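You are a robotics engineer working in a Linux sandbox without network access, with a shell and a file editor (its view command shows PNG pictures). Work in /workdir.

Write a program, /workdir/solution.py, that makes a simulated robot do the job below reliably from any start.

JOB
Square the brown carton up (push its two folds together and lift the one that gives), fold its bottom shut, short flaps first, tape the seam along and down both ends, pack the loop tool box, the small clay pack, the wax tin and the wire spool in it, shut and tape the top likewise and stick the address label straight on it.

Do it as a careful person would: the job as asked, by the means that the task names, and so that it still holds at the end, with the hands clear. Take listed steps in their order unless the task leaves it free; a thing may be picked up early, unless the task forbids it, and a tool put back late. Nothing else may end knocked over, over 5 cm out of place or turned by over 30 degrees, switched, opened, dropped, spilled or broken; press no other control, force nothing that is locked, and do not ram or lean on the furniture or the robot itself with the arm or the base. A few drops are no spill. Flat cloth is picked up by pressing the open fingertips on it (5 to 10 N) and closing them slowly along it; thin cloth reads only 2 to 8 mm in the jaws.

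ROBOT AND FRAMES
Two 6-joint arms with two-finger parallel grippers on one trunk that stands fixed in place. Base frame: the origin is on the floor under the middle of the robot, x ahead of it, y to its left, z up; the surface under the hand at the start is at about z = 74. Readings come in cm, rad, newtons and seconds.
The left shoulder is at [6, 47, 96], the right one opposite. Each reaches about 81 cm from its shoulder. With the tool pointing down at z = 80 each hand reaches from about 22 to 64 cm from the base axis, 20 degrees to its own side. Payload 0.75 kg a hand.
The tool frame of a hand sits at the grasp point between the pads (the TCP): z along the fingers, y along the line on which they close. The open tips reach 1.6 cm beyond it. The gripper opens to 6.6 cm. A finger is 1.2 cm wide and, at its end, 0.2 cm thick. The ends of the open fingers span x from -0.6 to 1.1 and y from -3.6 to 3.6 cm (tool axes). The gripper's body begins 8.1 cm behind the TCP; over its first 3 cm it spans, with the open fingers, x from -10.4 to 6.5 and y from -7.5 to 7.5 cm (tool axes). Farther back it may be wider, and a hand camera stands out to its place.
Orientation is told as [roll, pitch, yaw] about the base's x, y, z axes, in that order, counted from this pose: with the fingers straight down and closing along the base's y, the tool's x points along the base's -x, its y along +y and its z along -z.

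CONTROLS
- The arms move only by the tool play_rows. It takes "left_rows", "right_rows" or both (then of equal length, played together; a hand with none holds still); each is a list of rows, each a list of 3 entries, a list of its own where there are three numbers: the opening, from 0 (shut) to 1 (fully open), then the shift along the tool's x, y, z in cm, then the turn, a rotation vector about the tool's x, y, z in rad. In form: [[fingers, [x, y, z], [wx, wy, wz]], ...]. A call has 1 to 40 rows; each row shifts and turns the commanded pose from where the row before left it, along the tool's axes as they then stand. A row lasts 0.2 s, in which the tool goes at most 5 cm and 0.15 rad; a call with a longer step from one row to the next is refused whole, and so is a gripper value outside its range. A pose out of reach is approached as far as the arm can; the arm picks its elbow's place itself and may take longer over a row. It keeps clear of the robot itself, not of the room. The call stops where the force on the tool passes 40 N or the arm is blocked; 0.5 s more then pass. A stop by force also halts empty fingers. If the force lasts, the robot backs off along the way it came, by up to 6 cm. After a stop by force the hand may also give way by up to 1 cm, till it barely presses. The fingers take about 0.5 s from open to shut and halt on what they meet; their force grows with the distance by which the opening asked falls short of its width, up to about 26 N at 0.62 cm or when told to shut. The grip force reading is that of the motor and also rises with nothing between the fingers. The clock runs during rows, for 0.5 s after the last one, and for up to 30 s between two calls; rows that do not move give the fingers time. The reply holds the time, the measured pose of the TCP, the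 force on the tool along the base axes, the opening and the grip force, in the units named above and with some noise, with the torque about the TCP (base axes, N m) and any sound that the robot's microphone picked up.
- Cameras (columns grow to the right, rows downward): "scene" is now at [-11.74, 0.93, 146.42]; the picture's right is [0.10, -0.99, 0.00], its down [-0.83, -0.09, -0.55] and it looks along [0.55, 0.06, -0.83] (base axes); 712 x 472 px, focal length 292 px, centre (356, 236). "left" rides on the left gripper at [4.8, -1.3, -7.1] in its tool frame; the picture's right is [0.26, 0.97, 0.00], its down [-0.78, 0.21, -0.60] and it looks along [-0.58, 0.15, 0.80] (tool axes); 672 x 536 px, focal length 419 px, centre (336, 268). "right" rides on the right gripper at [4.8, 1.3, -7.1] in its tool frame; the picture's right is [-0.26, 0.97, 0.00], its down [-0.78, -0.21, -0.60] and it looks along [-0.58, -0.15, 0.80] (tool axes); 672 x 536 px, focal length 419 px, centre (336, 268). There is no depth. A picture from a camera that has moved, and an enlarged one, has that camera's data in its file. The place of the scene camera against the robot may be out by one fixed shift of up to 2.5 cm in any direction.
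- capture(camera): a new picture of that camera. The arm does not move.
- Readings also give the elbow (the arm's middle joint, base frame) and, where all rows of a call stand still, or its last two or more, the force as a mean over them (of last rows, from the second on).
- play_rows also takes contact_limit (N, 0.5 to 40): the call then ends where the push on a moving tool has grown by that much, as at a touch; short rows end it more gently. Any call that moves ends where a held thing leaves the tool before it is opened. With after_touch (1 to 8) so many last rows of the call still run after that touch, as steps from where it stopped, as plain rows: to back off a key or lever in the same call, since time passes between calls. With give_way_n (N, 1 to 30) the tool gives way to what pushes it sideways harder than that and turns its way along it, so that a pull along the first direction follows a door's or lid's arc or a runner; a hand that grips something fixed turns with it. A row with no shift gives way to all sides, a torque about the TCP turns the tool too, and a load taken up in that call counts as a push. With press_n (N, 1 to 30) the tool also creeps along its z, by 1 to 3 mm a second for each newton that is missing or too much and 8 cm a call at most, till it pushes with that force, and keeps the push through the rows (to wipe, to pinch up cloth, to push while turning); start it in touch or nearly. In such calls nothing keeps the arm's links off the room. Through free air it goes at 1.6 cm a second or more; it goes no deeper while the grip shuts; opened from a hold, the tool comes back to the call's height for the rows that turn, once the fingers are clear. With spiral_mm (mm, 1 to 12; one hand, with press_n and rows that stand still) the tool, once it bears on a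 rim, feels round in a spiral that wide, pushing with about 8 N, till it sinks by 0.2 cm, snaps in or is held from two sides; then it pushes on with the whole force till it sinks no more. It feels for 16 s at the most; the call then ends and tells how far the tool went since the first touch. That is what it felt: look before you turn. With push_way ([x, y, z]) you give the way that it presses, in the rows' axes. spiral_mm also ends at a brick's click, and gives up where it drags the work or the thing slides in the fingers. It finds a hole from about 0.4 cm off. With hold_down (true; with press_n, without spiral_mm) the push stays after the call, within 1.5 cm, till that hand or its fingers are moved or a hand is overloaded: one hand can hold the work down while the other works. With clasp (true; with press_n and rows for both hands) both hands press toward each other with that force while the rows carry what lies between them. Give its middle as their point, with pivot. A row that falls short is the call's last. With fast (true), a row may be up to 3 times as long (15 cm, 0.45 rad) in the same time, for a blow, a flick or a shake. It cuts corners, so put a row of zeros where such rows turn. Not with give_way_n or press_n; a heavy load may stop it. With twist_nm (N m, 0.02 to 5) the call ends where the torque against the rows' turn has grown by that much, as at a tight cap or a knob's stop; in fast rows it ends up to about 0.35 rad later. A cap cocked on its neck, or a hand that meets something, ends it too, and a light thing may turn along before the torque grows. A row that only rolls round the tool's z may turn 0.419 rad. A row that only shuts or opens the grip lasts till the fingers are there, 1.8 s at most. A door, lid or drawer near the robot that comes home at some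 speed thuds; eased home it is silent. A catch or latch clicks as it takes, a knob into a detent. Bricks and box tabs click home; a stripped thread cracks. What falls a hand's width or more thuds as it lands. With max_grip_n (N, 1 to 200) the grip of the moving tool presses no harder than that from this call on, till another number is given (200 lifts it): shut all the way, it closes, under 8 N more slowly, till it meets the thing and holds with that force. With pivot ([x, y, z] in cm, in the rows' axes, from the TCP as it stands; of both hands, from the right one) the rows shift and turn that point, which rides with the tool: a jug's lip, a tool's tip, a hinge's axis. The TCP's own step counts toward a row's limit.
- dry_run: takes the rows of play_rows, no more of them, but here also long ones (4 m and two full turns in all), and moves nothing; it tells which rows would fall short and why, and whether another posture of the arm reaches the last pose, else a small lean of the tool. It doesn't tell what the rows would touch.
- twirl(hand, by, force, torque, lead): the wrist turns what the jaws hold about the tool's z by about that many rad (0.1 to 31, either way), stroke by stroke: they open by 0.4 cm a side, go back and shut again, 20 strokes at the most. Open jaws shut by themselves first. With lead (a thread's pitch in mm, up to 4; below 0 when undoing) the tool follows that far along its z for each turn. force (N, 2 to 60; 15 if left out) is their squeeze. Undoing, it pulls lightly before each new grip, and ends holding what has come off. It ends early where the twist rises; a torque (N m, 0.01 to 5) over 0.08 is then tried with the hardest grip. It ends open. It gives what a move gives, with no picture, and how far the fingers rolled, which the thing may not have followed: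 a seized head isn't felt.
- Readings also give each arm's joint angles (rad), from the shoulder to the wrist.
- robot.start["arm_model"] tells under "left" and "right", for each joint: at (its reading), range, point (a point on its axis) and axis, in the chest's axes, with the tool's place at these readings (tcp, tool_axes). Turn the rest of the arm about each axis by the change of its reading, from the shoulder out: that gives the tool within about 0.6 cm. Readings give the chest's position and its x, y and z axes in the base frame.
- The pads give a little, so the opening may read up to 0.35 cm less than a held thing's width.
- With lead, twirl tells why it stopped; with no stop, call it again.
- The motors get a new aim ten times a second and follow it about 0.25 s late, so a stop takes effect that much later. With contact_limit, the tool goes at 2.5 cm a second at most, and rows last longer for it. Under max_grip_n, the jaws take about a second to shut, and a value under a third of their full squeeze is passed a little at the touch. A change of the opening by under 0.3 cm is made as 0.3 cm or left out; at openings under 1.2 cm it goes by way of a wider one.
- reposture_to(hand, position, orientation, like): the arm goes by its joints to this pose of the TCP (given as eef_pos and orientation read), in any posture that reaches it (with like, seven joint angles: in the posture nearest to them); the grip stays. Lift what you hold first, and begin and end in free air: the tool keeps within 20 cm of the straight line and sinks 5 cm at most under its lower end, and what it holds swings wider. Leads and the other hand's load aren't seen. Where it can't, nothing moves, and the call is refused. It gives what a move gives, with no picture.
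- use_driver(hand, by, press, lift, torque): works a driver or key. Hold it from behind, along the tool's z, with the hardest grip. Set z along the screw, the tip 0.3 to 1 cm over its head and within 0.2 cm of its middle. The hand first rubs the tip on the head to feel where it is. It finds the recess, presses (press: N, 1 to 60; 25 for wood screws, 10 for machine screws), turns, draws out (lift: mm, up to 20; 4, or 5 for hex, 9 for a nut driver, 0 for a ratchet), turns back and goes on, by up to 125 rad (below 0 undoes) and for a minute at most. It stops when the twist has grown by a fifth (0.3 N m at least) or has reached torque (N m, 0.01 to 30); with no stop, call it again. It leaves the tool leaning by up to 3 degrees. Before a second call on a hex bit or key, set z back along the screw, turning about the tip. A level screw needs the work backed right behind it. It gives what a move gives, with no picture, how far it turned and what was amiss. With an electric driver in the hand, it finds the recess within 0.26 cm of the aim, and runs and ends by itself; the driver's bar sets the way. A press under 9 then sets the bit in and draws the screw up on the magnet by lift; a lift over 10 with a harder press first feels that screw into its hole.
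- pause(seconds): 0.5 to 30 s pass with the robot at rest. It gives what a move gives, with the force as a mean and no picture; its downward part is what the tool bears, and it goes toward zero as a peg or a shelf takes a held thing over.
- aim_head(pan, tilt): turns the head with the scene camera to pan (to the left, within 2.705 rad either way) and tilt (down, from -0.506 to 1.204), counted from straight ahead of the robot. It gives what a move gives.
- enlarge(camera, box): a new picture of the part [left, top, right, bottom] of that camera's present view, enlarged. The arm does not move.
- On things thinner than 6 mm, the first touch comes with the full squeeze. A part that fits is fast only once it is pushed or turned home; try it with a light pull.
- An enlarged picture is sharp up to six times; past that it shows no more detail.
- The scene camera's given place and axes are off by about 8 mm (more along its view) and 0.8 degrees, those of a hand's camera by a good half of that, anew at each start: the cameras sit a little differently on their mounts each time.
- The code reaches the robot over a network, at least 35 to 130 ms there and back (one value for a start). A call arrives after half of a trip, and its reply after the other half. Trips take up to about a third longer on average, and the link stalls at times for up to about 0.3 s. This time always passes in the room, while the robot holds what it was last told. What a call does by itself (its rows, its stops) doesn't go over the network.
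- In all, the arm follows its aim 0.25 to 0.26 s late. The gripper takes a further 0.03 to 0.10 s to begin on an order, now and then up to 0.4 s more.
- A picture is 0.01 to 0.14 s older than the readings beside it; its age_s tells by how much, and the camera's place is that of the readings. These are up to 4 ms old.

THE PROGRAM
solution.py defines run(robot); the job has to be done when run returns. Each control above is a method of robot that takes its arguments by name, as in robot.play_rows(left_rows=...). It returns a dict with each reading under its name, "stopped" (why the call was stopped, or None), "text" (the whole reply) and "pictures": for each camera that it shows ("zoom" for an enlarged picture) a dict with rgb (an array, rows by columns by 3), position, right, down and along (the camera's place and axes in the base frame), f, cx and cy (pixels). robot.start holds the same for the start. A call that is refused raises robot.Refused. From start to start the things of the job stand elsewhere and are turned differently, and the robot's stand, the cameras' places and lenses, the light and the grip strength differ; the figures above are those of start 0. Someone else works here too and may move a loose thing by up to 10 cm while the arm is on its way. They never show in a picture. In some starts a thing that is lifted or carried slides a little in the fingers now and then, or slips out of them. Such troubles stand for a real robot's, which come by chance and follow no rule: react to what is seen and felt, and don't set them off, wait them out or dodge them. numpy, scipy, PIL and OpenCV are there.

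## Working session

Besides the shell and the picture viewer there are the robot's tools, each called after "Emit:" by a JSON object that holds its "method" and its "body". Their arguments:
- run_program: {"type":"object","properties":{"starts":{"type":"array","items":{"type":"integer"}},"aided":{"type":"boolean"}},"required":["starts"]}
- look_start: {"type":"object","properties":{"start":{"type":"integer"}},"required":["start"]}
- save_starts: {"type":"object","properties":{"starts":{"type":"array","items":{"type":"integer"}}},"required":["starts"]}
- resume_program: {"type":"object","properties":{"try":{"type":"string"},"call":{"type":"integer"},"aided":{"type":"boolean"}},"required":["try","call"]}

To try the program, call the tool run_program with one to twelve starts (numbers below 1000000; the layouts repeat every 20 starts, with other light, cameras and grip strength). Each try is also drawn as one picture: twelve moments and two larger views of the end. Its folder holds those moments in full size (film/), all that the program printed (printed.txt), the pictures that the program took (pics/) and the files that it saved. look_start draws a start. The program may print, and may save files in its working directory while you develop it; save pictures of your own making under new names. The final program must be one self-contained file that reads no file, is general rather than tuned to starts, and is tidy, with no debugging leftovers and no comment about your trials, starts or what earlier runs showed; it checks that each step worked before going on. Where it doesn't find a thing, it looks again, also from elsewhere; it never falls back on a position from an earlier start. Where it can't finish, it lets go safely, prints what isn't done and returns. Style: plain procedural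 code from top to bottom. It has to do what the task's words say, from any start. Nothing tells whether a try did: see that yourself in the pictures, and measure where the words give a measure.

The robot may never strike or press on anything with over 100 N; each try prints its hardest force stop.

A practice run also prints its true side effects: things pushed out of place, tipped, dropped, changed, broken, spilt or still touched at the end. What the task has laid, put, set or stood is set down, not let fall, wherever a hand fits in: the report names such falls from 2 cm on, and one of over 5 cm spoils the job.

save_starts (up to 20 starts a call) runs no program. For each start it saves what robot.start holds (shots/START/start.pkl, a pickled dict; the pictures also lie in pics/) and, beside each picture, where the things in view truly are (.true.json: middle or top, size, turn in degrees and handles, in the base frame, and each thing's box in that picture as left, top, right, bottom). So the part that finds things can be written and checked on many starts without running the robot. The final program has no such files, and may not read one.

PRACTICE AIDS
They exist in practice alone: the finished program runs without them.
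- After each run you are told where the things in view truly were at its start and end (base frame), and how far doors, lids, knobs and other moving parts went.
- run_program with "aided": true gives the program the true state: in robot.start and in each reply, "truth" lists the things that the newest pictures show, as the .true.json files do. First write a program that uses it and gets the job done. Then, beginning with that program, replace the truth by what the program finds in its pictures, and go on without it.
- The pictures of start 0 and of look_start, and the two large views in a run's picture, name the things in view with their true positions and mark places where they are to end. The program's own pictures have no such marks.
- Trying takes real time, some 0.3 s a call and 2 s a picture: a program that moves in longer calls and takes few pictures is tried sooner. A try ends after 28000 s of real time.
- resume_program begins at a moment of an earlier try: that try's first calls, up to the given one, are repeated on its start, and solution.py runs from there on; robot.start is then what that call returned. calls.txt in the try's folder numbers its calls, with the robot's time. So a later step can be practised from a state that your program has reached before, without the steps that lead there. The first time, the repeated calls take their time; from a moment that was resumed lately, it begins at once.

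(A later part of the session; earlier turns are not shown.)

```bash
cd /workdir && cat dev/vision.py
```

```text
from motion import *

LENGTH, WIDTH, WALL, SHORT_WALL, FLAP, BOARD = 22.0, 15.0, 9.6, 8.8, 7.62, 0.35
LENS = {'left': vec(4.8, -1.3, -7.1), 'right': vec(4.8, 1.3, -7.1)}
FACING = {'left': axes([-0.58, 0.15, 0.8], x=[0.26, 0.97, 0]), 'right': axes([-0.58, -0.15, 0.8], x=[-0.26, 0.97, 0])}
PARK = {'left': vec(25, 55, 110), 'right': vec(25, -55, 110)}


# ---------------------------------------------------------------- pictures

def camera_pose(camera, shot, offset=None, mount=None):
    """Where a camera truly was for a picture, given the errors of the joints and of its mount."""
    place, R = shot['position'], axes(shot['along'], x=shot['right'])
    mount = S[camera]['mount'] if mount is None else mount
    if camera == 'scene':
        return place + mount[:3], turn(mount[3:]) @ R
    offset = S[camera]['offset'] if offset is None else offset
    (p0, R0), (p1, R1) = shot['tool'], fk(camera, shot['joints'] + offset)
    return p1 + R1 @ (R0.T @ (place - p0) + mount[:3]), R1 @ turn(mount[3:]) @ R0.T @ R


def take(robot, camera, box=None):
    if box is None:
        shot = dict(note(robot.capture(camera=camera))['pictures'][camera])
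    else:
        shot = dict(note(robot.enlarge(camera=camera, box=box))['pictures']['zoom'])
    if camera in HANDS:
        shot.update(tool=read_pose(camera), joints=read_joints(camera))
    shot['pose'] = camera_pose(camera, shot)
    return shot


def project(shot, points, at=None):
    place, R = shot['pose'] if at is None else at
    d = (np.asarray(points, float) - place) @ R
    return shot['f'] * d[..., :2] / np.maximum(d[..., 2:], 0.5) + vec(shot['cx'], shot['cy'])


def close_up(robot, centre, radius):
    """An enlarged picture of the scene camera round a point."""
    whole = S['overview']
    u, v = project(whole, centre)
    r = radius * whole['f'] / ((centre - whole['pose'][0]) @ whole['pose'][1][:, 2])
    rows, columns = whole['rgb'].shape[:2]
    box = np.clip([u - 1.5 * r, v - r, u + 1.5 * r, v + r], 0, [columns, rows, columns, rows])
    return take(robot, 'scene', [int(b) for b in box])


def plan_view(shot, image, z, centre, radius):
    """An image as if all lay at height z and was seen from above, and the place of each half centimetre in it."""
    steps = np.arange(-radius, radius, 0.5)
    grid = np.stack(np.meshgrid(centre[0] + steps, centre[1] + steps, z, indexing='ij'), -1)[:, :, 0]
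    uv = project(shot, grid).astype(np.float32) - 0.5
    return cv2.remap(image, uv[..., 0], uv[..., 1], cv2.INTER_LINEAR, borderValue=np.nan), grid


def find_edges(shot, channel, points, along, inward, reach, at=None, least=0.06):
    """Seeks the step in a channel across each point of a model's edges: image points, normals, found."""
    uv = project(shot, points, at)
    tangent = project(shot, points + 0.1 * along, at) - uv
    normal = tangent[:, ::-1] * vec(-1, 1) / np.linalg.norm(tangent, axis=1, keepdims=True)
    normal *= -np.sign(((project(shot, points + 0.1 * inward, at) - uv) * normal).sum(1, keepdims=True))
    steps = np.arange(-reach - 2, reach + 2.01, 0.25)
    probes = uv[:, None] + steps[None, :, None] * normal[:, None] - 0.5
    values = map_coordinates(channel, [probes[..., 1], probes[..., 0]], order=1, cval=np.nan)
    steps = steps[4:-4]
    fall = np.nan_to_num(values[:, :-8] - values[:, 8:]) * (1 - 0.3 * np.abs(steps) / reach)
    peak = fall.max(1, keepdims=True)
    near = np.clip(fall.argmax(1)[:, None] + np.arange(-4, 5), 0, len(steps) - 1)
    share = np.maximum(np.take_along_axis(fall, near, 1) - 0.5 * peak, 0) + 1e-9
    return uv + normal * ((steps[near] * share).sum(1) / share.sum(1))[:, None], normal, peak[:, 0] > least


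def edge_points(edges, spacing=1.2):
    """Points, directions and inward directions along edges given as (from, to, inward)."""
    rows = []
    for a, b, inward in np.array(edges, float):
        count = max(2, int(np.linalg.norm(b - a) / spacing))
        rows += [(a + (b - a) * t, unit(b - a), inward) for t in np.arange(1, count + 1) / (count + 1)]
    return np.array(rows).transpose(1, 0, 2)


def climb(score, x, steps, halvings):
    """Pattern search for the greatest score; a step of zero keeps that value fixed."""
    x, best = np.array(x, float), score(x)
    for size in 0.5 ** np.arange(halvings + 1):
        for _ in range(12):
            start = x
            for step in np.diag(steps)[np.nonzero(steps)[0]] * size:
                best, x = max([(best, x)] + [(score(y), y) for y in (x + step, x - step)], key=first)
            if x is start:
                break
            best, x = max([(best, x), (score(2 * x - start), 2 * x - start)], key=first)
    return x, best


def paint(shot, image, solids, value):
    """Fills the outlines of convex solids, each given by its corners."""
    for corners in solids:
        uv = np.clip(project(shot, corners) - 0.5, -3000, 3000)
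        cv2.fillConvexPoly(image, cv2.convexHull((16 * uv).astype(np.int32)), value, shift=4)
    return image


def covered(shot, image, solids):
    """The sum and the mean of an image over the outlines of some solids."""
    mask = paint(shot, np.zeros(image.shape, np.uint8), solids, 1)
    mean = cv2.mean(image, mask)[0]
    return mean * cv2.countNonZero(mask), mean


def balanced(shot):
    """The picture in units of the grey table's colour."""
    grid = np.stack(np.meshgrid(np.arange(30, 62), np.arange(-40, 42), TABLE), -1).reshape(-1, 3)
    rgb = cv2.GaussianBlur(shot['rgb'].astype(np.float32), (0, 0), 0.8)
    uv = project(shot, grid).astype(int)
    some = rgb[tuple(uv[((uv >= 0) & (uv < rgb.shape[1::-1])).all(1)].T[::-1])]
    grey = some[np.ptp(some, axis=1) < 0.28 * some.mean(1)]
    if len(grey) < 20:
        return rgb / 90
    level = grey.mean(1)
    return rgb / np.median(grey[np.abs(level / np.percentile(level, 72) - 1.05) < 0.2], axis=0)


def ramp(image, low, high):
    return np.clip(2 * (image - low) / (high - low) - 1, -1, 1).astype(np.float32)


def colours(shot):
    """For each colour, an image that runs from -1 where it is surely absent to 1 where it surely is."""
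    if 'colours' not in shot:
        rgb = balanced(shot)
        level = rgb.mean(2)
        r, g, b = np.moveaxis(rgb / (level[..., None] + 0.15), 2, 0)
        bright, warm = ramp(level, 1.35, 1.75), ramp(r - b, 0.12, 0.28)
        red, green = ramp(r - 1.7 * g, 0, 0.5), ramp(g - np.maximum(r, b), 0.1, 0.3)
        blue = np.minimum(ramp(b - np.maximum(r, g), 0.25, 0.6), ramp(rgb[..., 2], 0.4, 0.8))
        shot['colours'] = dict(
            red=np.maximum(red, np.minimum(bright, 0)), green=np.maximum(green, np.minimum(bright, 0)),
            blue=np.maximum(blue, np.minimum(bright, 0)), orange=ramp(r - b, 0.85, 1.2),
            cream=np.minimum(np.maximum(bright, np.minimum(warm, 0.5)), -np.maximum(green, ramp(r - 2.2 * g, 0, 0.5))),
            white=np.minimum(ramp(level, 0.4, 2), ramp(r - b, 0.6, 0.3)),
            yellow=np.minimum(ramp(g - b, 0.5, 0.8), ramp(r - g, 0.6, 0.4)),
            brown=np.maximum(ramp(r - b, 0.2, 0.5), -np.clip((level - 0.35) / 0.25, 0.1, 1)),
            shades=np.dstack([np.log(level + 0.1), 0.7 * (r - b)]))
    return shot['colours']


# ---------------------------------------------------------------- the flat carton and the calibration

def flat_model(place):
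    """The edges of the flaps that lie on top of the flat carton at (x, y, yaw) of its middle."""
    edges, half, slot = [], (LENGTH + WIDTH) / 2, 0.27
    for s in (1, -1):
        for a, b, root, za, zb in ((WIDTH - half + slot, half - slot, WALL / 2, 1.22, 1.22),
                                   (slot - half, WIDTH - half - slot, SHORT_WALL / 2, 0.71, 1.21)):
            near, far = s * root, s * (root + FLAP)
            edges += [((a, near, za), (a, far, za), (1, 0, 0)), ((b, near, zb), (b, far, zb), (-1, 0, 0)),
                      ((a, far, za), (b, far, zb), (0, -s, 0))]
    points, along, inward = edge_points(edges) @ rz(place[2]).T
    return points + vec(place[0], place[1], TABLE), along, inward


def spot_flat(shot, guess=(42, -15, -90), radius=45, turns=90):
    """The rough (x, y, yaw) of the flat carton in a picture, or None."""
    rgb = cv2.GaussianBlur(shot['rgb'].astype(np.float32), (0, 0), 1.5)
    brown, grid = plan_view(shot, np.where(rgb.sum(2) > 60, (rgb[..., 0] - rgb[..., 2]) / (rgb.sum(2) + 40), np.nan), TABLE + 1, guess, radius)
    if np.isfinite(brown).sum() < 3000:
        return None
    score = np.nan_to_num(ramp(brown - np.nanpercentile(brown, 15), 0.05, 0.11))
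    u, v = np.meshgrid(*[np.arange(-26, 26.1, 0.5)] * 2, indexing='ij')
    best = (0, None)
    for yaw in guess[2] + np.arange(-turns, turns, 2):
        c, s = cos_sin(yaw)
        out = np.maximum(np.abs(c * u + s * v) - (LENGTH + WIDTH) / 2, np.abs(c * v - s * u) - WALL / 2 - FLAP)
        shape = ((out < 0) * 1.0 - (out >= 0) * (out < 3)).astype(np.float32)
        match = cv2.filter2D(score, -1, shape, borderType=cv2.BORDER_CONSTANT)
        k = np.unravel_index(match.argmax(), match.shape)
        if match[k] > best[0]:
            best = (match[k], vec(*grid[k][:2], yaw))
    return best[1] if best[0] > 2000 else None


def redness(shot):
    return (shot['rgb'][..., 0].astype(np.float32) - shot['rgb'][..., 2]) / 300


def find_flat(robot, guess):
    for radius in (23, 34):
        shot = close_up(robot, vec(*guess[:2], TABLE), radius)
        place = spot_flat(shot, guess, radius + 17, 2 * radius)
        if place is None:
            continue
        for reach in (12, 6, 3):
            uv, normal, found = find_edges(shot, redness(shot), *flat_model(place), reach)
            place = least_squares(lambda x: ((project(shot, flat_model(x)[0]) - uv) * normal).sum(1) * found, place, loss='cauchy').x
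        if found.sum() > 50:
            return place
    raise Failure('the flat carton was not found')


def flat_sighting(shot, rough):
    """Matches the flat carton's edges in a picture from a camera whose place is only roughly known."""
    rough = spot_flat(shot, rough, 32, 14)
    if rough is None:
        return None
    model, (place, R), x = flat_model(rough), shot['pose'], np.zeros(6)
    for reach in (16, 10, 6, 4, 3, 3):
        uv, normal, found = find_edges(shot, redness(shot), *model, reach, (place + x[:3], turn(x[3:] / 30) @ R))

        def misfit(x):
            return ((project(shot, model[0], (place + x[:3], turn(x[3:] / 30) @ R)) - uv) * normal).sum(1)
        x = least_squares(lambda x: np.r_[misfit(x)[found], x * (1 if reach > 8 else 0.1)], x, loss='cauchy', f_scale=max(0.3, reach / 8)).x
    found &= np.abs(misfit(x)) < 1
    return (uv, normal, found) if found.sum() > 60 else None


def viewpoints(hand, centre, count):
    """Reachable poses from which a hand's camera sees a point, with the wrist in many postures."""
    dice, pool = np.random.default_rng(0), []
    for _ in range(1500):
        sight = unit([dice.uniform(-0.6, 0.8), dice.uniform(-0.3, 1.2) * SIGN[hand], -1])
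        R = axes(sight, x=[0.3, 1, 0.1]) @ rz(dice.uniform(0, 360)) @ rx(-9) @ FACING[hand].T
        p = centre - sight * dice.uniform(32, 42) - R @ LENS[hand]
        q = ik(hand, p, R)
        if p[2] > TABLE + 20 and 22 < p[0] < 52 and slack(q) > 0.15 and q[4] < 1.7 and abs(q[3]) < 1.6 and abs(q[5]) < 2.5:
            pool.append((q, p, R))
    chosen = pool[:1]
    while len(chosen) < count:
        chosen.append(max(pool, key=lambda a: min(np.linalg.norm((a[0] - b[0]) * vec(2, 2, 1, 1, 2, 1)) for b in chosen)))
    return [(p, R) for _, p, R in sorted(chosen, key=lambda a: a[0][5])]


def gather_views(robot, rough):
    centre = vec(rough[0], rough[1], TABLE + 1)
    views = [('scene', close_up(robot, centre, 21))]
    for hand in HANDS:
        for p, R in viewpoints(hand, centre, 9):
            try:
                swing(robot, hand, p, R)
            except robot.Refused:
                continue
            note(robot.pause(seconds=0.5))
            views.append((hand, take(robot, hand)))
        swing(robot, hand, PARK[hand], DOWN)
    return views


def fit_errors(views, rough):
    """The errors of the joints and cameras, and the flat carton's place, that best explain the views."""
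    def unpack(y):
        errors = {'scene': dict(mount=np.r_[1.5 * y[24:27], np.radians(0.6) * y[27:30]])}
        for hand, z in zip(HANDS, (y[:12], y[12:24])):
            errors[hand] = dict(offset=np.radians([0.7, 0.4, 0.4, 3, 3, 3]) * z[:6],
                                mount=np.r_[FACING[hand] @ (vec(0.3, 0.3, 0.8) * z[6:9]), np.radians(0.3) * z[9:]])
        return errors, rough + vec(3, 3, 5) * y[30:]

    def distances(y):
        errors, place = unpack(y)
        points = flat_model(place)[0]
        return [((project(shot, points, camera_pose(camera, shot, **errors[camera])) - seen[0]) * seen[1]).sum(1)[seen[2]]
                if seen else np.zeros(0) for (camera, shot), seen in zip(views, sightings)]

    def misfit(y, scale):
        d = np.concatenate(distances(y))
        return np.r_[y, np.sign(d) * scale * np.sqrt(np.log1p((d / scale) ** 2)) / 5]

    sightings, y = [flat_sighting(shot, rough) for _, shot in views], np.zeros(33)
    for scale in (40, 8, 3):
        y = least_squares(misfit, y, args=(scale,), ftol=1e-4).x
    for reach in (8, 4):
        errors, place = unpack(y)
        sightings = [find_edges(shot, redness(shot), *flat_model(place), reach, camera_pose(camera, shot, **errors[camera]))
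                     for camera, shot in views]
        y = least_squares(misfit, y, args=(reach / 3,), ftol=1e-4).x
    matched = [camera for (camera, _), d in zip(views, distances(y)) if (np.abs(d) < 2.5).sum() > 50]
    S['fit'] = [np.median(np.abs(d)).round(1) if len(d) else None for d in distances(y)]
    return (*unpack(y), 'scene' in matched and min(matched.count(hand) for hand in HANDS) >= 5)


def calibrate(robot):
    """Finds the errors of both arms and all three cameras from views of the flat carton; gives its place."""
    S['scene'] = dict(mount=np.zeros(6))
    for hand in HANDS:
        swing(robot, hand, PARK[hand], DOWN)
    note(robot.aim_head(pan=-0.05, tilt=0.85))
    for _ in range(3):
        S['overview'] = take(robot, 'scene')
        rough = spot_flat(S['overview'])
        if rough is None:
            continue
        rough = find_flat(robot, rough)
        views = gather_views(robot, rough)
        if np.abs(find_flat(robot, rough) - rough).max() > 0.7:
            continue
        errors, place, good = fit_errors(views, rough)
        if good:
            for camera in errors:
                S[camera].update(errors[camera])
            S['overview']['pose'] = camera_pose('scene', S['overview'])
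            for hand in HANDS:
                swing(robot, hand, PARK[hand], DOWN)
            return place
    raise Failure('the flat carton was not found')


# ---------------------------------------------------------------- the things on the table
# A size is (length, width, rounding, height); a thing is its place (x, y, yaw) followed by its size.

ITEMS = {'loop tool box': ((13, 3.8, 0, 2.4), 'green'), 'clay pack': ((9, 4.5, 0, 3.2), 'cream'),
         'wire spool': ((4.8, 4.8, 2.4, 3.4), 'blue'), 'wax tin': ((5.1, 5.1, 2.55, 2.6), 'red')}
TUB, FEEDER, LABEL = (11.8, 11.8, 5.9, 11.1), (12, 12, 0, 7.5), (11.4, 7.6, 0, 7.5)
GUN = {'roll': ((7.9, 2.6), (10.5, 10.5, 5.25, 5.3), 0.5), 'handle': ((-4.65, -0.1), (12.5, 2, 0, 4.4), 1.4)}
CORNERS = np.array([(a, b) for a in (-1, 1) for b in (-1, 1)])


def beyond(place, ahead, aside=0):
    return vec(*place[:3]) + rz(place[2]) @ vec(ahead, aside, 0)


def beside(points, thing):
    """How far points lie outside a thing's footprint."""
    x, y, yaw, length, wide, rounding = thing[:6]
    local = np.abs((points[..., :2] - vec(x, y)) @ rz(yaw)[:2, :2]) - vec(length, wide) / 2 + rounding
    return np.linalg.norm(np.maximum(local, 0), axis=-1) + np.minimum(local.max(-1), 0) - rounding


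def clearance(points, names):
    return min(np.maximum(beside(points, S['things'][name]), points[:, 2] - TABLE - S['things'][name][6]).min() for name in names)


def others(*names):
    return [name for name in S['things'] if name not in names]


def solid(thing, foot=0):
    """The corners of a block, or of a can if it has a rounding."""
    x, y, yaw, length, wide, rounding, high = thing
    rim = np.array(cos_sin(np.arange(0, 360, 15))).T * rounding if rounding else CORNERS * vec(length, wide) / 2
    return np.vstack([np.c_[rim, np.full(len(rim), z)] for z in (foot, high)]) @ rz(yaw).T + vec(x, y, TABLE)


def spot(shot, image, size, z, centre, radius, hollow=99):
    """How well a footprint at height z fills a colour that ends round it, and the place where it does so best."""
    reach = int(np.hypot(*size[:2])) + 7
    view, grid = plan_view(shot, image, z, centre, radius + reach / 2)
    patch, found = np.stack(np.meshgrid(*[np.arange(-reach, reach + 1) / 2] * 2, indexing='ij'), -1), []
    for yaw in range(-80, 100, 180 if size[2] else 10):
        out = beside(patch, (0, 0, yaw, *size))
        inside, ring = (out < 0) & (out > -hollow), (out > 0.7) & (out < 3)
        match = cv2.filter2D(np.nan_to_num(view, nan=-0.3), -1, (inside / inside.sum() - ring / ring.sum()) / 2)
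        match = match[reach:-reach, reach:-reach]
        k = np.unravel_index(match.argmax(), match.shape)
        found.append((match[k], vec(*grid[reach:, reach:][k][:2], yaw)))
    return max(found, key=first)


def fit_solids(shot, image, solids, guess, turns=True):
    return climb(lambda x: covered(shot, image, solids(x))[0], guess, vec(1, 1, 6 * turns), 4)[0]


def item_colour(shot, name):
    hidden = [solid(np.add(S['things'][other], (0, 0, 0, 1, 1, 0.5 * (other == 'tub'), 0.3)), 7 * (other == 'label'))
              for other in ('tub', 'label', 'carton') if other in S['things']]
    return paint(shot, colours(shot)[ITEMS[name][1]].copy(), hidden, -0.1)


def find_item(shot, name, centre, radius):
    size, image = ITEMS[name][0], item_colour(shot, name)
    match, place = spot(shot, image, size, TABLE + 0.7 * size[3], centre, radius)
    if match > 0.55:
        S['things'][name] = (*fit_solids(shot, image, lambda x: [solid((*x, *size))], place, not size[2]), *size)
    DEBUG(None, 'item', name, match, shot)
    return match > 0.55


def find_label(shot, centre, radius):
    white = colours(shot)['white']
    match, place = spot(shot, white, LABEL, TABLE + LABEL[3], centre, radius)
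    if match > 0.55:
        place = fit_solids(shot, white, lambda x: [solid((*x, *LABEL), LABEL[3])], place)
        S['things'].update(label=(*place, *LABEL), feeder=(*beyond(place, 2), *FEEDER))
    DEBUG(None, 'item', 'label', match, shot)
    return match > 0.55


def find_gun(shot, centre, radius):
    """Finds the tape gun; its place is that of the grip on its handle."""
    def parts(place):
        return [solid((*beyond(place, *offset), *size), foot) for offset, size, foot in GUN.values()]

    orange = colours(shot)['orange']
    match, roll = spot(shot, orange, GUN['roll'][1], TABLE + 4, centre, radius)
    places = [beyond((*roll[:2], yaw), *np.negative(GUN['roll'][0])) for yaw in range(-90, 91, 4)]
    place = fit_solids(shot, orange, parts, max(places, key=lambda x: covered(shot, orange, parts(x))[0]))
    found = match > 0.55 and covered(shot, orange, parts(place)[1:])[1] > 0.2
    if found:
        S['gun'] = place
        S['things'].update({name: (*beyond(place, *offset), *size) for name, (offset, size, _) in GUN.items()})
    DEBUG(None, 'item', 'gun', match, shot)
    return found


def find_tub(shot, centre, radius):
    match, place = spot(shot, colours(shot)['yellow'], TUB, TABLE + TUB[3], centre, radius, hollow=1)
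    if match > 0.25:
        S['things']['tub'] = (*place, *TUB)
    return match > 0.25


def table_edge(shot):
    """The x of the table's front edge: its brown rim, or the robot's own deck where that hides it."""
    view, grid = plan_view(shot, colours(shot)['brown'], TABLE, (28, 15), 30)
    brown = np.nanpercentile(view[44:76], 35, axis=1)
    return grid[44 + brown.argmax(), 0, 0] + 1 if brown.max() > 0 else 22


# ---------------------------------------------------------------- the opened carton
# Its state is its place, its skew and the angles of the four upper flaps, counted inward from upright.

HALF_LENGTH, HALF_WIDTH = 11.15, 7.65
X, Y, YAW, SKEW, NEAR, FAR, LEFT_END, RIGHT_END = range(8)
RIM = np.array([(1, t, 1, 0) for t in np.linspace(-0.9, 0.9, 7)] + [(t, 1, 0, 1) for t in np.linspace(-0.94, 0.94, 18)])
RIM = np.vstack([RIM, -RIM])


def carton_panels(state, stance):
    """Middle and half sides of each wall and flap. The carton is 'lying', 'on flaps' or 'on bottom'."""
    c, s = cos_sin(state[SKEW])
    along, across, panels = vec(0, 1, 0), vec(c, s, 0), []
    sides = ((-HALF_WIDTH * across, along, NEAR), (HALF_WIDTH * across, -along, FAR),
             (HALF_LENGTH * along, across, LEFT_END), (-HALF_LENGTH * along, -across, RIGHT_END))
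    for middle, way, flap in sides:
        half, high = (HALF_LENGTH, WALL / 2) if flap in (NEAR, FAR) else (HALF_WIDTH, SHORT_WALL / 2)
        panels.append((middle, half * way, high * UP))
        for k, angle in ((1, state[flap]), (-1, 90 * (stance == 'on bottom'))):
            c, s = cos_sin(angle)
            reach = FLAP / 2 * (k * c * UP + s * vec(way[1], -way[0], 0))
            panels.append((middle + k * high * UP + reach, (half - 0.35) * way, reach))
    height = {'lying': HALF_WIDTH * across[0] + 0.2, 'on flaps': WALL / 2 + FLAP, 'on bottom': WALL / 2 + 0.2}[stance]
    panels = np.array(panels) @ (rz(state[YAW]) @ ry(-90 * (stance == 'lying'))).T
    panels[:, 0] += vec(state[X], state[Y], TABLE + height)
    return panels


def carton_edges(shot, panels):
    """Image points and outward normals of the panels' outlines, where no other panel hides them."""
    eye, middle, sides = shot['pose'][0], panels[:, 0], panels[:, 1:]
    units = sides / np.linalg.norm(sides, axis=2, keepdims=True)
    normal = np.cross(units[:, 0], units[:, 1])
    points, out, along = middle[:, None] + RIM[:, :2] @ sides, RIM[:, 2:] @ units, RIM[:, :1:-1] @ units
    sideways = np.cross(along, points - eye)
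    sideways *= np.sign((sideways * out).sum(2, keepdims=True))
    points = points + BOARD / 2 * normal[:, None] * np.sign((sideways * normal[:, None]).sum(2, keepdims=True))
    rays = points.reshape(-1, 3) - eye
    t = ((middle - eye) * normal).sum(1) / (rays @ normal.T + 1e-9)
    hits = eye + t[..., None] * rays[:, None] - middle
    inside = (np.abs(np.einsum('npk,pak->npa', hits, units)) < np.linalg.norm(sides, axis=2) + 0.1).all(2)
    own = np.repeat(np.eye(len(panels), dtype=bool), len(RIM), axis=0)
    seen = ~(inside & (t < 0.997) & ~own).any(1)
    uv = project(shot, eye + rays[seen])
    tangent = project(shot, eye + rays[seen] + 0.1 * along.reshape(-1, 3)[seen]) - uv
    return uv, tangent[:, ::-1] * vec(-1, 1) / np.linalg.norm(tangent, axis=1, keepdims=True)


def fit_carton(shot, guess, stance, free):
    """The state that best fits the carton's outline and edges, the share of those edges that show, and how brown it is."""
    brown, shades = colours(shot)['brown'], colours(shot)['shades']
    near_card = cv2.dilate((brown > 0.5).astype(np.float32), np.ones((7, 7)))[..., None]
    pixel = np.linalg.norm(vec(guess[X], guess[Y], 85) - shot['pose'][0]) / shot['f']

    def slopes(blur):
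        return (np.dstack(np.gradient(cv2.GaussianBlur(shades, (0, 0), blur), axis=(1, 0))) * 2.5 * blur * near_card).astype(np.float32)

    def outline(state):
        panels = carton_panels(state, stance)
        return covered(shot, brown, panels[:, :1] + CORNERS @ panels[:, 1:])

    def edges(state, slope):
        uv, normal = carton_edges(shot, carton_panels(state, stance))
        g = cv2.remap(slope, (uv - 0.5).astype(np.float32)[None], None, cv2.INTER_LINEAR)[0].reshape(-1, 2, 2)
        step = np.linalg.norm((g * normal[..., None]).sum(1), axis=1)
        return step / (step + 0.15)

    def score(state, slope):
        return (edges(state, slope) - 0.25).sum() + 1.5 * pixel ** 2 * outline(state)[0]

    index, rough, fine = np.arange(8), slopes(3), slopes(1.5)
    steps = vec(1, 1, 3, 3, 8, 8, 8, 8) * np.isin(index, free)
    state = climb(lambda x: outline(x)[0], guess, 3 * steps * (index < (4 if stance == 'lying' else 3)), 2)[0]
    for _ in range(2):
        for flap in index[NEAR:][steps[NEAR:] > 0]:
            options = [np.where(index == flap, angle, state) for angle in range(-48, 103, 5)]
            state = max(options, key=lambda x: score(x, rough) - 0.1 * abs(x[flap] - guess[flap]))
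        state = climb(lambda x: score(x, rough), state, steps / 2, 1)[0]
    state = climb(lambda x: score(x, fine), state, steps / 4, 2)[0]
    return state, edges(state, fine).mean(), outline(state)[1]


def DEBUG(robot, *a, **k): pass
```

```bash
cd /workdir && cat dev/front.py
```

```text
from job import *

BODY = (((-2.5, 2.5), (-7.5, 7.5), (-11, -7.8)), ((-10.4, -2), (-2.3, 2.3), (-13, -7.5)), ((2, 6.5), (-3, 3), (-11, -7.3)),
        ((-2.5, 2.5), (-3, 3), (-20, -11)))


def lattice(*ranges, spacing=2.5):
    return np.stack(np.meshgrid(*[np.linspace(a, b, 1 + int(np.ceil((b - a) / spacing))) for a, b in ranges]), -1).reshape(-1, 3)


def hull(p, R, opening):
    """Points all over a hand."""
    fingers = [(0.25 + x * (0.85 + 0.05 * k), side * (3.3 * opening + y * (0.3 + 0.2 * k)), 1.56 - k)
               for k in range(0, 9, 2) for x in (-1, 1) for side in (-1, 1) for y in (0, 1)]
    return p + np.vstack([BODY_POINTS, fingers]) @ R.T


BODY_POINTS = np.vstack([lattice(*part) for part in BODY])


def placed(points, place):
    return points @ rz(place[2]).T + vec(*place[:2], TABLE)


# ---------------------------------------------------------------- looking round

def look_for(robot, name, find, places):
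    """Seeks a thing round each of some places (x, y, radius), at last with the arms out of the way."""
    for parked in (False, True):
        if parked:
            park(robot, *HANDS)
        for x, y, radius in places:
            if find(close_up(robot, vec(x, y, TABLE + 2), radius + 6), (x, y), radius):
                return
    raise Failure(f'the {name} was not found')


def look_for_item(robot, name):
    last = [(*S['things'][name][:2], 13)] if name in S['things'] else []
    look_for(robot, name, lambda shot, *where: find_item(shot, name, *where), last + [(43, 21, 23), (42, 45, 22), (42, -20, 22)])


def note_flat(place):
    S['flat'], S['things']['carton'] = place, (*place, LENGTH + WIDTH, WALL + 2 * FLAP, 0, 1.2)


def survey(robot):
    S['things'] = {}
    note_flat(calibrate(robot))
    S['overview'] = take(robot, 'scene')
    S['edge'] = table_edge(S['overview'])
    S['station'] = vec(np.clip(S['edge'] + 6.5, 33.5, 37), -10.4, 11)
    look_for(robot, 'tape gun', find_gun, [(53, -45, 13), (50, -45, 24)])
    look_for(robot, 'label', find_label, [(53, 16, 14), (48, 20, 24)])
    shot = close_up(robot, vec(45, 25, TABLE), 29)
    find_tub(shot, (46, 45), 14)
    for name in ITEMS:
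        if not find_item(shot, name, (43, 21), 23):
            look_for_item(robot, name)


# ---------------------------------------------------------------- picking the items

USUAL = (16, 0, 0)


def in_hand(place, lean, tilt, slide):
    """The tool's pose on an item that lies at a place."""
    R = rz(place[2]) @ rx(tilt) @ leaning(vec(1, 0, 0), lean, vec(1, 0, 0))
    return at(placed(vec(slide - lean / 50, 0, 0.9 + abs(tilt) / 30), place), R)


def item_opening(name):
    return min(1, (ITEMS[name][0][1] + 2.2) / 6.6)


def over_item(p, R):
    """The pose from which the hand's camera sees the item that the given pose would grip."""
    return p + 11.5 * UP + 6 * unit(R[:, 0] * vec(1, 1, 0)), R


def grasp_merit(name, place, style):
    """Above zero where the left hand can reach an item at a place and fits in there."""
    p, R = in_hand(place, *style)
    reach = ease('left', [(p, R), (p + 9 * UP, R), over_item(p, R)])
    if reach < 0:
        return reach - 5
    points = hull(p, R, item_opening(name))
    room = min(clearance(points, others(name)), points[:len(BODY_POINTS), 2].min() - TABLE)
    return min(room, 12 * reach, 1.8) + 0.1 * reach


def best_grasp(name, place, styles):
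    """The merit, the place with the yaw that the hand takes, and the style of the best grasp."""
    turned = [place + vec(0, 0, angle) for angle in range(0, 360, 20 if ITEMS[name][0][2] else 180)]
    choices = [(grasp_merit(name, place, style), place, style) for place in turned for style in styles]
    return max(choices, key=lambda choice: choice[0] - np.abs(np.subtract(choice[2], USUAL)) @ vec(0.004, 0.025, 0.06))


def all_styles(name):
    spare = (ITEMS[name][0][0] - ITEMS[name][0][1]) / 2.1
    return [(lean, tilt, slide) for lean in (-25, -12, 0, 16, 30, 42, 52) for tilt in (-14, 0, 14)
            for slide in {-spare, -spare / 2, 0, spare / 2, spare}]


def packing_merit(name, place):
    """The merit of the usual grasp when the carton stands ready to be packed."""
    present, S['things']['carton'] = S['things']['carton'], (*packing_station(), 23, 23, 0, 17.5)
    merit = best_grasp(name, place, [USUAL])[0]
    S['things']['carton'] = present
    return merit


def packing_station():
    return S['station'] + vec(0, 3, 0)


def item_place(name):
    return vec(*S['things'][name][:3])


def pick(robot, name, styles):
    """Lifts an item with the left hand, looking at it on the way; gives its place and the style, or None if no style fits."""
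    size = ITEMS[name][0]
    for _ in range(6):
        merit, known, style = best_grasp(name, item_place(name), styles)
        DEBUG(robot, 'grasp', name, known, merit, style)
        if merit < 0:
            return None
        p, R = over_item(*in_hand(known, *style))
        S['left']['grip'] = item_opening(name)
        swing(robot, 'left', p + 7 * UP, R)
        move(robot, 'left', p)
        if not find_item(take(robot, 'left'), name, known, 12):
            park(robot, 'left')
            look_for_item(robot, name)
            continue
        place = item_place(name)
        if np.linalg.norm((place - known)[:2]) > 1.5:
            continue
        place[2] = known[2] + (0 if size[2] else (place[2] - known[2] + 90) % 180 - 90)
        p, R = in_hand(place, *style)
        move(robot, 'left', p + 10 * UP, R)
        move(robot, 'left', p + 4.5 * UP)
        settle(robot, 'left')
        shot = take(robot, 'left')
        there = covered(shot, item_colour(shot, name), [solid(S['things'][name])])[1]
        DEBUG(robot, 'item', name + ' there', there, shot)
        if there > 0.05 and not move(robot, 'left', p, step=0.7):
            settle(robot, 'left', within=0.25, times=1)
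            grip(robot, 'left', 0, 7, max_grip_n=12)
            S['left']['carrying'] = True
            shift(robot, 'left', 5 * UP, step=1)
            if holds_item(name):
                return place, style
            release(robot, name)
        move(robot, 'left', p + 18 * UP)
    raise Failure(f'the {name} could not be picked up')


def holds_item(name):
    DEBUG(None, 'width', 'left')
    return 2 < width('left') < ITEMS[name][0][1] + 0.7


def release(robot, name):
    S['left']['carrying'] = False
    grip(robot, 'left', min(1, (ITEMS[name][0][1] + 1.3) / 6.6), 4, max_grip_n=200)


def free_place(name, start, style):
    """A place near by, out of the way of the work, where a held item can be set down and taken again."""
    size, choices = ITEMS[name][0], []
    footprint = solid((0, 0, 0, *size)) - TABLE * UP if size[2] else lattice(*np.outer((*size[:2], 0), (-0.5, 0.5)), spacing=1.5)
    tub = S['things'].get('tub', (46, 37))
    for place in lattice((S['edge'] + 4, 58), (12, tub[1] + 2), (0, 0), spacing=2):
        for place in place + np.outer(range(0, 180, 180 if size[2] else 20), UP):
            points = placed(footprint, place)
            room = min(clearance(points, others(name)), points[:, 0].min() - S['edge'] + 1, in_the_way((*place, *size)) + 0.8)
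            if room > 1.8 and (place[0] < tub[0] or place[1] < tub[1] - 9):
                choices.append((min(room, 4) - 0.04 * np.linalg.norm((place - start)[:2]), place))
    for _, place in sorted(choices, key=first, reverse=True):
        merit, place, _ = best_grasp(name, place, [style])
        if min(merit, packing_merit(name, place)) > 0.9:
            return place
    return start


def in_the_way(thing):
    """How far a thing keeps from the room that the work on the carton needs."""
    return np.maximum(beside(S['room'], thing), S['room'][:, 2] - TABLE - thing[6]).min()


def shift_item(robot, name):
    """Sets an item down at a free place."""
    held = pick(robot, name, all_styles(name))
    if held is None:
        raise Failure(f'the {name} lies where it cannot be gripped')
    start, style = held
    goal = free_place(name, start, style)
    DEBUG(robot, 'goal', name, goal)
    size = ITEMS[name][0]
    low = min(clearance(np.vstack([solid((*place, *size)), hull(*in_hand(place, *style), 1)]) + 5 * UP, others(name))
              for place in np.linspace(start, goal, 12)) > 0.8
    p, R = in_hand(goal, *style)
    lift = (5 if low else 13) * UP
    if not (move(robot, 'left', in_hand(start, *style)[0] + lift) or swing(robot, 'left', p + lift, R)) and holds_item(name):
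        move(robot, 'left', p + 1.5 * UP)
        settle(robot, 'left')
        move(robot, 'left', p - 0.15 * UP, step=0.4)
        S['things'][name] = (*goal, *size)
    release(robot, name)
    shift(robot, 'left', 18 * UP)


def misplaced():
    return [name for name in ITEMS if name in S['things']
            and (in_the_way(S['things'][name]) < 0.5 or packing_merit(name, item_place(name)) < 0.4)]


def clear_room(robot):
    for _ in range(8):
        blocking = misplaced()
        if not blocking:
            return
        shift_item(robot, max(blocking, key=lambda name: best_grasp(name, item_place(name), all_styles(name))[0]))
        park(robot, 'left')
        shot = close_up(robot, vec(45, 28, TABLE), 32)
        for name in ITEMS:
            if name in S['things'] and not find_item(shot, name, item_place(name), 12):
                look_for_item(robot, name)
    raise Failure('no room could be made for the carton')


# ---------------------------------------------------------------- squaring the carton

def at_left_fold(flat, gap, height, lean, push=0):
    e = rz(flat[2])[:, 0]
    return *at(placed(vec(-18.5 - gap, 0, height), flat), leaning(-e, lean, e)), 0.75, push * e


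def at_right_fold(flat, angle, gap, below, push=0):
    e, (c, s) = rz(flat[2])[:, 0], cos_sin(angle)
    return *at(placed(vec(4.1 + 15 * c + gap, 0, 15 * s - below), flat), leaning(e, 4, e)), 0.75, -push * e


def squaring_room(flat):
    """Points that the carton and the hands come to as it is squared."""
    sheet = lattice((-18.7, 18.7), (-12.6, 12.6), (0, 0))
    wall = lattice((0, 10.6), (-12.6, 12.6), (0, 0)) @ [(-1, 0, 0.95), (0, 1, 0), UP] - vec(18.7, 0, 0)
    hands = [at_left_fold(flat, 1.3, 0, 20), at_left_fold(flat, 0.5, 0.2, 38), at_right_fold(flat, 0, 1.3, 0)]
    return np.vstack([placed(np.vstack([sheet, wall]), flat)] + [hull(*pose[:3]) for pose in hands])


def plan_room(robot):
    """Chooses where the flat carton is to be squared, as far from the items as the gun and the feeder allow."""
    def merit(flat):
        room = clearance(squaring_room(flat), others('carton', *ITEMS))
        return 3 * min(room, 2) - 0.25 * abs(flat[1] + 18) - 0.4 * (flat[0] - near) - 0.1 * abs(flat[2] + 82)

    near = max(37.5, S['edge'] + 9)
    S['goal'] = max(lattice((near, near + 4), (-23, -9), (-20, -14), spacing=1) * vec(1, 1, 5), key=merit)
    sheet = lattice((-18.7, 18.7), (-12.6, 12.6), (0, 0))
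    S['room'] = np.vstack([squaring_room(S['goal']), placed(lattice((-11, 11), (-14, 19), (0, 0)), S['station'])]
                          + [placed(sheet, place) for place in np.linspace(S['flat'], S['goal'], 5)[1:]])
    DEBUG(robot, 'goal', 'flat', S['flat'], S['goal'], merit(S['goal']))


def slide_flat(robot):
    """Drags the flat carton to its goal under the right hand's fingertips; it turns only while it slides."""
    def pressing(place, height, push):
        return *at(placed(vec(1, 0, height), place), rz(place[2] + 90) @ DOWN), 1, -push * UP

    for attempt in range(6):
        note_flat(find_flat(robot, S['flat']))
        DEBUG(robot, 'goal', 'flat is', S['flat'])
        flat, goal = S['flat'], S['goal']
        if (np.abs(flat - goal) < vec(1, 1, 4) * (1 + attempt // 3)).all():
            return
        approach(robot, 'right', *pressing(flat, 3, 0)[:3], 12 * UP)
        play(robot, {'right': [pressing(flat, *key) for key in through([(3, 0), (0.9, 0), (0.9, 12)])]})
        strokes = 1 + int(abs(goal[2] - flat[2]) / 20)
        play(robot, {'right': [pressing(flat + (goal - flat) * t - vec(3, 0, 0) * np.sin(np.pi * strokes * t) ** 2, 0.9, 12)
                               for t in np.linspace(0, 1, 10 + 10 * strokes)]})
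        DEBUG(robot, 'dragged', 'right')
        play(robot, {'right': [pressing(goal, *key) for key in through([(0.9, 12), (0.9, 0), (12, 0)])]})
        park(robot, 'right')
    raise Failure('the flat carton could not be brought to a free place')


def look_at_carton(robot, *free, stance=None):
    """Finds the carton near where it was, with the named flaps at any angle; gives the middle of its upper hinges, along and across."""
    state = S['carton']
    stance = S['stance'] = stance or S['stance']
    for radius in (19, 30):
        shot = close_up(robot, vec(state[X], state[Y], TABLE + (15 if stance == 'on flaps' else 9)), radius + 2 * (stance == 'on flaps'))
        found, edges, brown = fit_carton(shot, state, stance, (X, Y, YAW, SKEW, *free))
        DEBUG(robot, 'carton', found, edges, brown, shot)
        if edges > 0.38 and brown > 0.4 and np.linalg.norm((found - state)[:2]) < radius - 13:
            S['carton'], S['things']['carton'] = found, (*found[:3], 23, 23, 0, 17.5)
            return box_at(found)
        state = found
    raise Failure('the carton is not as it should be')


def box_at(place):
    u = rz(place[YAW]) @ LEFT
    return vec(place[X], place[Y], TABLE + WALL + (FLAP if S['stance'] == 'on flaps' else 0.2)), u, np.cross(u, UP)


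def flattened():
    """Where the lying carton's middle would be if it were pressed flat."""
    x, y, yaw, skew = S['carton'][:4]
    return beyond((x, y, yaw - 90), 7.5 + HALF_WIDTH * cos_sin(skew)[1])


def push_open(robot, flat, start, squeeze):
    """Pushes the folds together and lifts the right one, from an angle till the walls are past upright; tells whether it opened."""
    def both(keys, count):
        keys = through(keys, count)
        return play(robot, {'left': [at_left_fold(flat, gap + (lean - 20) / 45, height + (lean - 20) / 70, lean, push)
                                     for _, gap, _, height, lean, push in keys],
                            'right': [at_right_fold(flat, angle, gap, below, push) for angle, gap, below, _, _, push in keys]})

    approach(robot, 'left', *at_left_fold(flat, 1.4, 1.2, 20)[:3], 13 * UP)
    approach(robot, 'right', *at_right_fold(flat, start, 1.4, -1.2)[:3], 13 * UP)
    force = squeeze if start < 10 else 5
    both([(start, 1.4, -1.2, 1.2, 20, 0), (start, 1.4, 0.2, -0.05, 20, 0), (start, 0, 0.2, -0.05, 20, 0), (start + 2, 0, 0.6, -0.05, 20, force)], 5)
    DEBUG(robot, 'squeezed', *HANDS)
    both([(start + 2, 0, 0.6, -0.05, 20, force), (start + 10, 0, 0.6, -0.05, 20, force), (max(35, start + 15), 0, 0.6, -0.05, 20, 10)], 8)
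    DEBUG(robot, 'lifted', *HANDS)
    angle = max(35, start + 15)
    if np.linalg.norm(tip('right') - tip('left')) > np.linalg.norm(at_right_fold(flat, angle, 0, 0.6)[0] - at_left_fold(flat, 0, 0, 4)[0]) + 1.2:
        both([(angle, 0, 0.6, -0.05, 20, 10), (start, 0, 0.2, -0.05, 20, 8), (start, 1.5, 0, 0, 20, 0), (start, 1.5, -14, 14, 20, 0)], 6)
        return False
    both([(angle, 0, 0.6, -0.05, 20, 10), (angle + 20, 0, 1.3, -0.05, 38, 5), (angle + 40, 0, 1.5, -0.05, 38, 3), (100, 0, 1.5, -0.05, 38, 3)], 8)
    DEBUG(robot, 'upright', *HANDS)
    return True


def overbend(robot, flat):
    """With the right fingers on the upper right fold, leans the walls far over to the left and eases them back."""
    e = rz(flat[2])[:, 0]
    R = leaning(-e, 22, e)

    def on_fold(angle, gap, below):
        c, s = cos_sin(angle)
        return placed(vec(3.5 + 15 * c + gap, 0, 15 * s + 0.6 - below), flat) - R @ vec(-0.4, 0, 0.3), R, 0.75, np.zeros(3)

    play(robot, {'right': line(S['right']['aim'], on_fold(103, 0, 1)[:2], 0.5, 0.06)})
    S['left']['push'] = np.zeros(3)
    shift(robot, 'left', 7 * UP - 5 * e)
    shift(robot, 'left', 14 * UP - 8 * e)
    play(robot, {'right': [on_fold(*key) for key in through([(103, 0, 1), (135, 0, 0.6), (130, 0.3, 0), (100, 0.3, 0), (68, 0.3, 0)], 7)]})
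    DEBUG(robot, 'back', 'right')
    shift(robot, 'right', 3 * e + 12 * UP)


def work_creases(robot):
    """Presses the top wall over to the left as far as it goes, so that the carton comes to rest square."""
    flat, start = flattened(), 90 + S['carton'][SKEW]
    e = rz(flat[2])[:, 0]

    def on_top(angle, below):
        c, s = cos_sin(angle)
        return *at(placed(vec(0.5 + 15 * c, 0, 15 * s + 0.45 - below), flat), leaning(e, 8, e)), 0.75

    approach(robot, 'right', *on_top(start, -1.2), 6 * UP)
    play(robot, {'right': [on_top(*key) for key in through([(start, -1.2), (start, 0.3), (100, 0.3), (130, 0), (144, 0)], 8)]})
    DEBUG(robot, 'pressed', 'right')
    note(robot.pause(seconds=3))
    play(robot, {'right': [on_top(*key) for key in through([(144, 0), (120, -0.1), (92, -0.1), (92, -7)], 7)]})


def square_up(robot):
    slide_flat(robot)
    start = 0
    for squeeze in (20, 24, 17, 27, 22, 24):
        flat = S['flat'] if start == 0 else flattened()
        if start > 55:
            work_creases(robot)
        elif push_open(robot, flat, start, squeeze):
            overbend(robot, flat)
        park(robot, *HANDS)
        shot = close_up(robot, vec(*flat[:2], TABLE + 6), 27)
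        guesses = [(*beyond(flat, -7.5 - HALF_WIDTH * cos_sin(skew)[1]) + vec(0, 0, 90), skew, 0, 0, 0, 0) for skew in (-80, -55, -15)]
        S['carton'] = max((fit_carton(shot, vec(*guess), 'lying', range(4)) for guess in guesses), key=lambda fit: fit[1] + fit[2])[0]
        start = 90 + S['carton'][SKEW]
        DEBUG(robot, 'carton', S['carton'], 0, 0, shot)
        if start > 83:
            return
        if start < 10:
            start = 0
            slide_flat(robot)
    raise Failure('the carton did not square up')


def pinches(hand):
    DEBUG(None, 'width', hand)
    return 0.1 < width(hand) < 0.75


def stand_up(robot):
    """Takes the lying carton by its upper near flap and stands it on its other end."""
    for _ in range(3):
        look_at_carton(robot, stance='lying')
        e, n = rz(S['carton'][YAW] - 90)[:, :2].T
        hinge = carton_panels(S['carton'], 'lying')[3, 0] - WALL / 2 * n
        lean = turn(-np.radians(15) * e)
        start, R = hinge - 5.6 * lean @ n + 1.5 * e, lean @ axes(rz(10) @ n, x=e)
        station = S['station'] + vec(3, -2.5, 4)
        goal, yaw = placed(vec(7.5, -1.5, 25), station), station[YAW] - S['carton'][YAW]
        S['right']['grip'] = 0.9
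        swing(robot, 'right', start - 7 * R[:, 2] + 8 * UP, R)
        move(robot, 'right', start - 7 * R[:, 2] - 1.6 * UP)
        settle(robot, 'right')
        move(robot, 'right', start, step=1)
        settle(robot, 'right')
        grip(robot, 'right', 0, 4)
        if pinches('right'):
            play(robot, {'right': [(start + (goal - start) * t + 9 * np.sin(np.pi * t ** 0.7) * UP, rz(yaw * t) @ turn(-np.radians(75) * t * e) @ R)
                                   for t in np.linspace(0, 1, 25)[1:]]})
            shift(robot, 'right', -2.2 * UP, step=0.5)
        stood = pinches('right')
        let_go(robot, 'right')
        park(robot, 'right')
        if stood:
            S['carton'] = vec(*station, -5, 0, 0, 0, 0)
            look_at_carton(robot, NEAR, FAR, stance='on flaps')
            return
    raise Failure('the carton could not be stood up')
```

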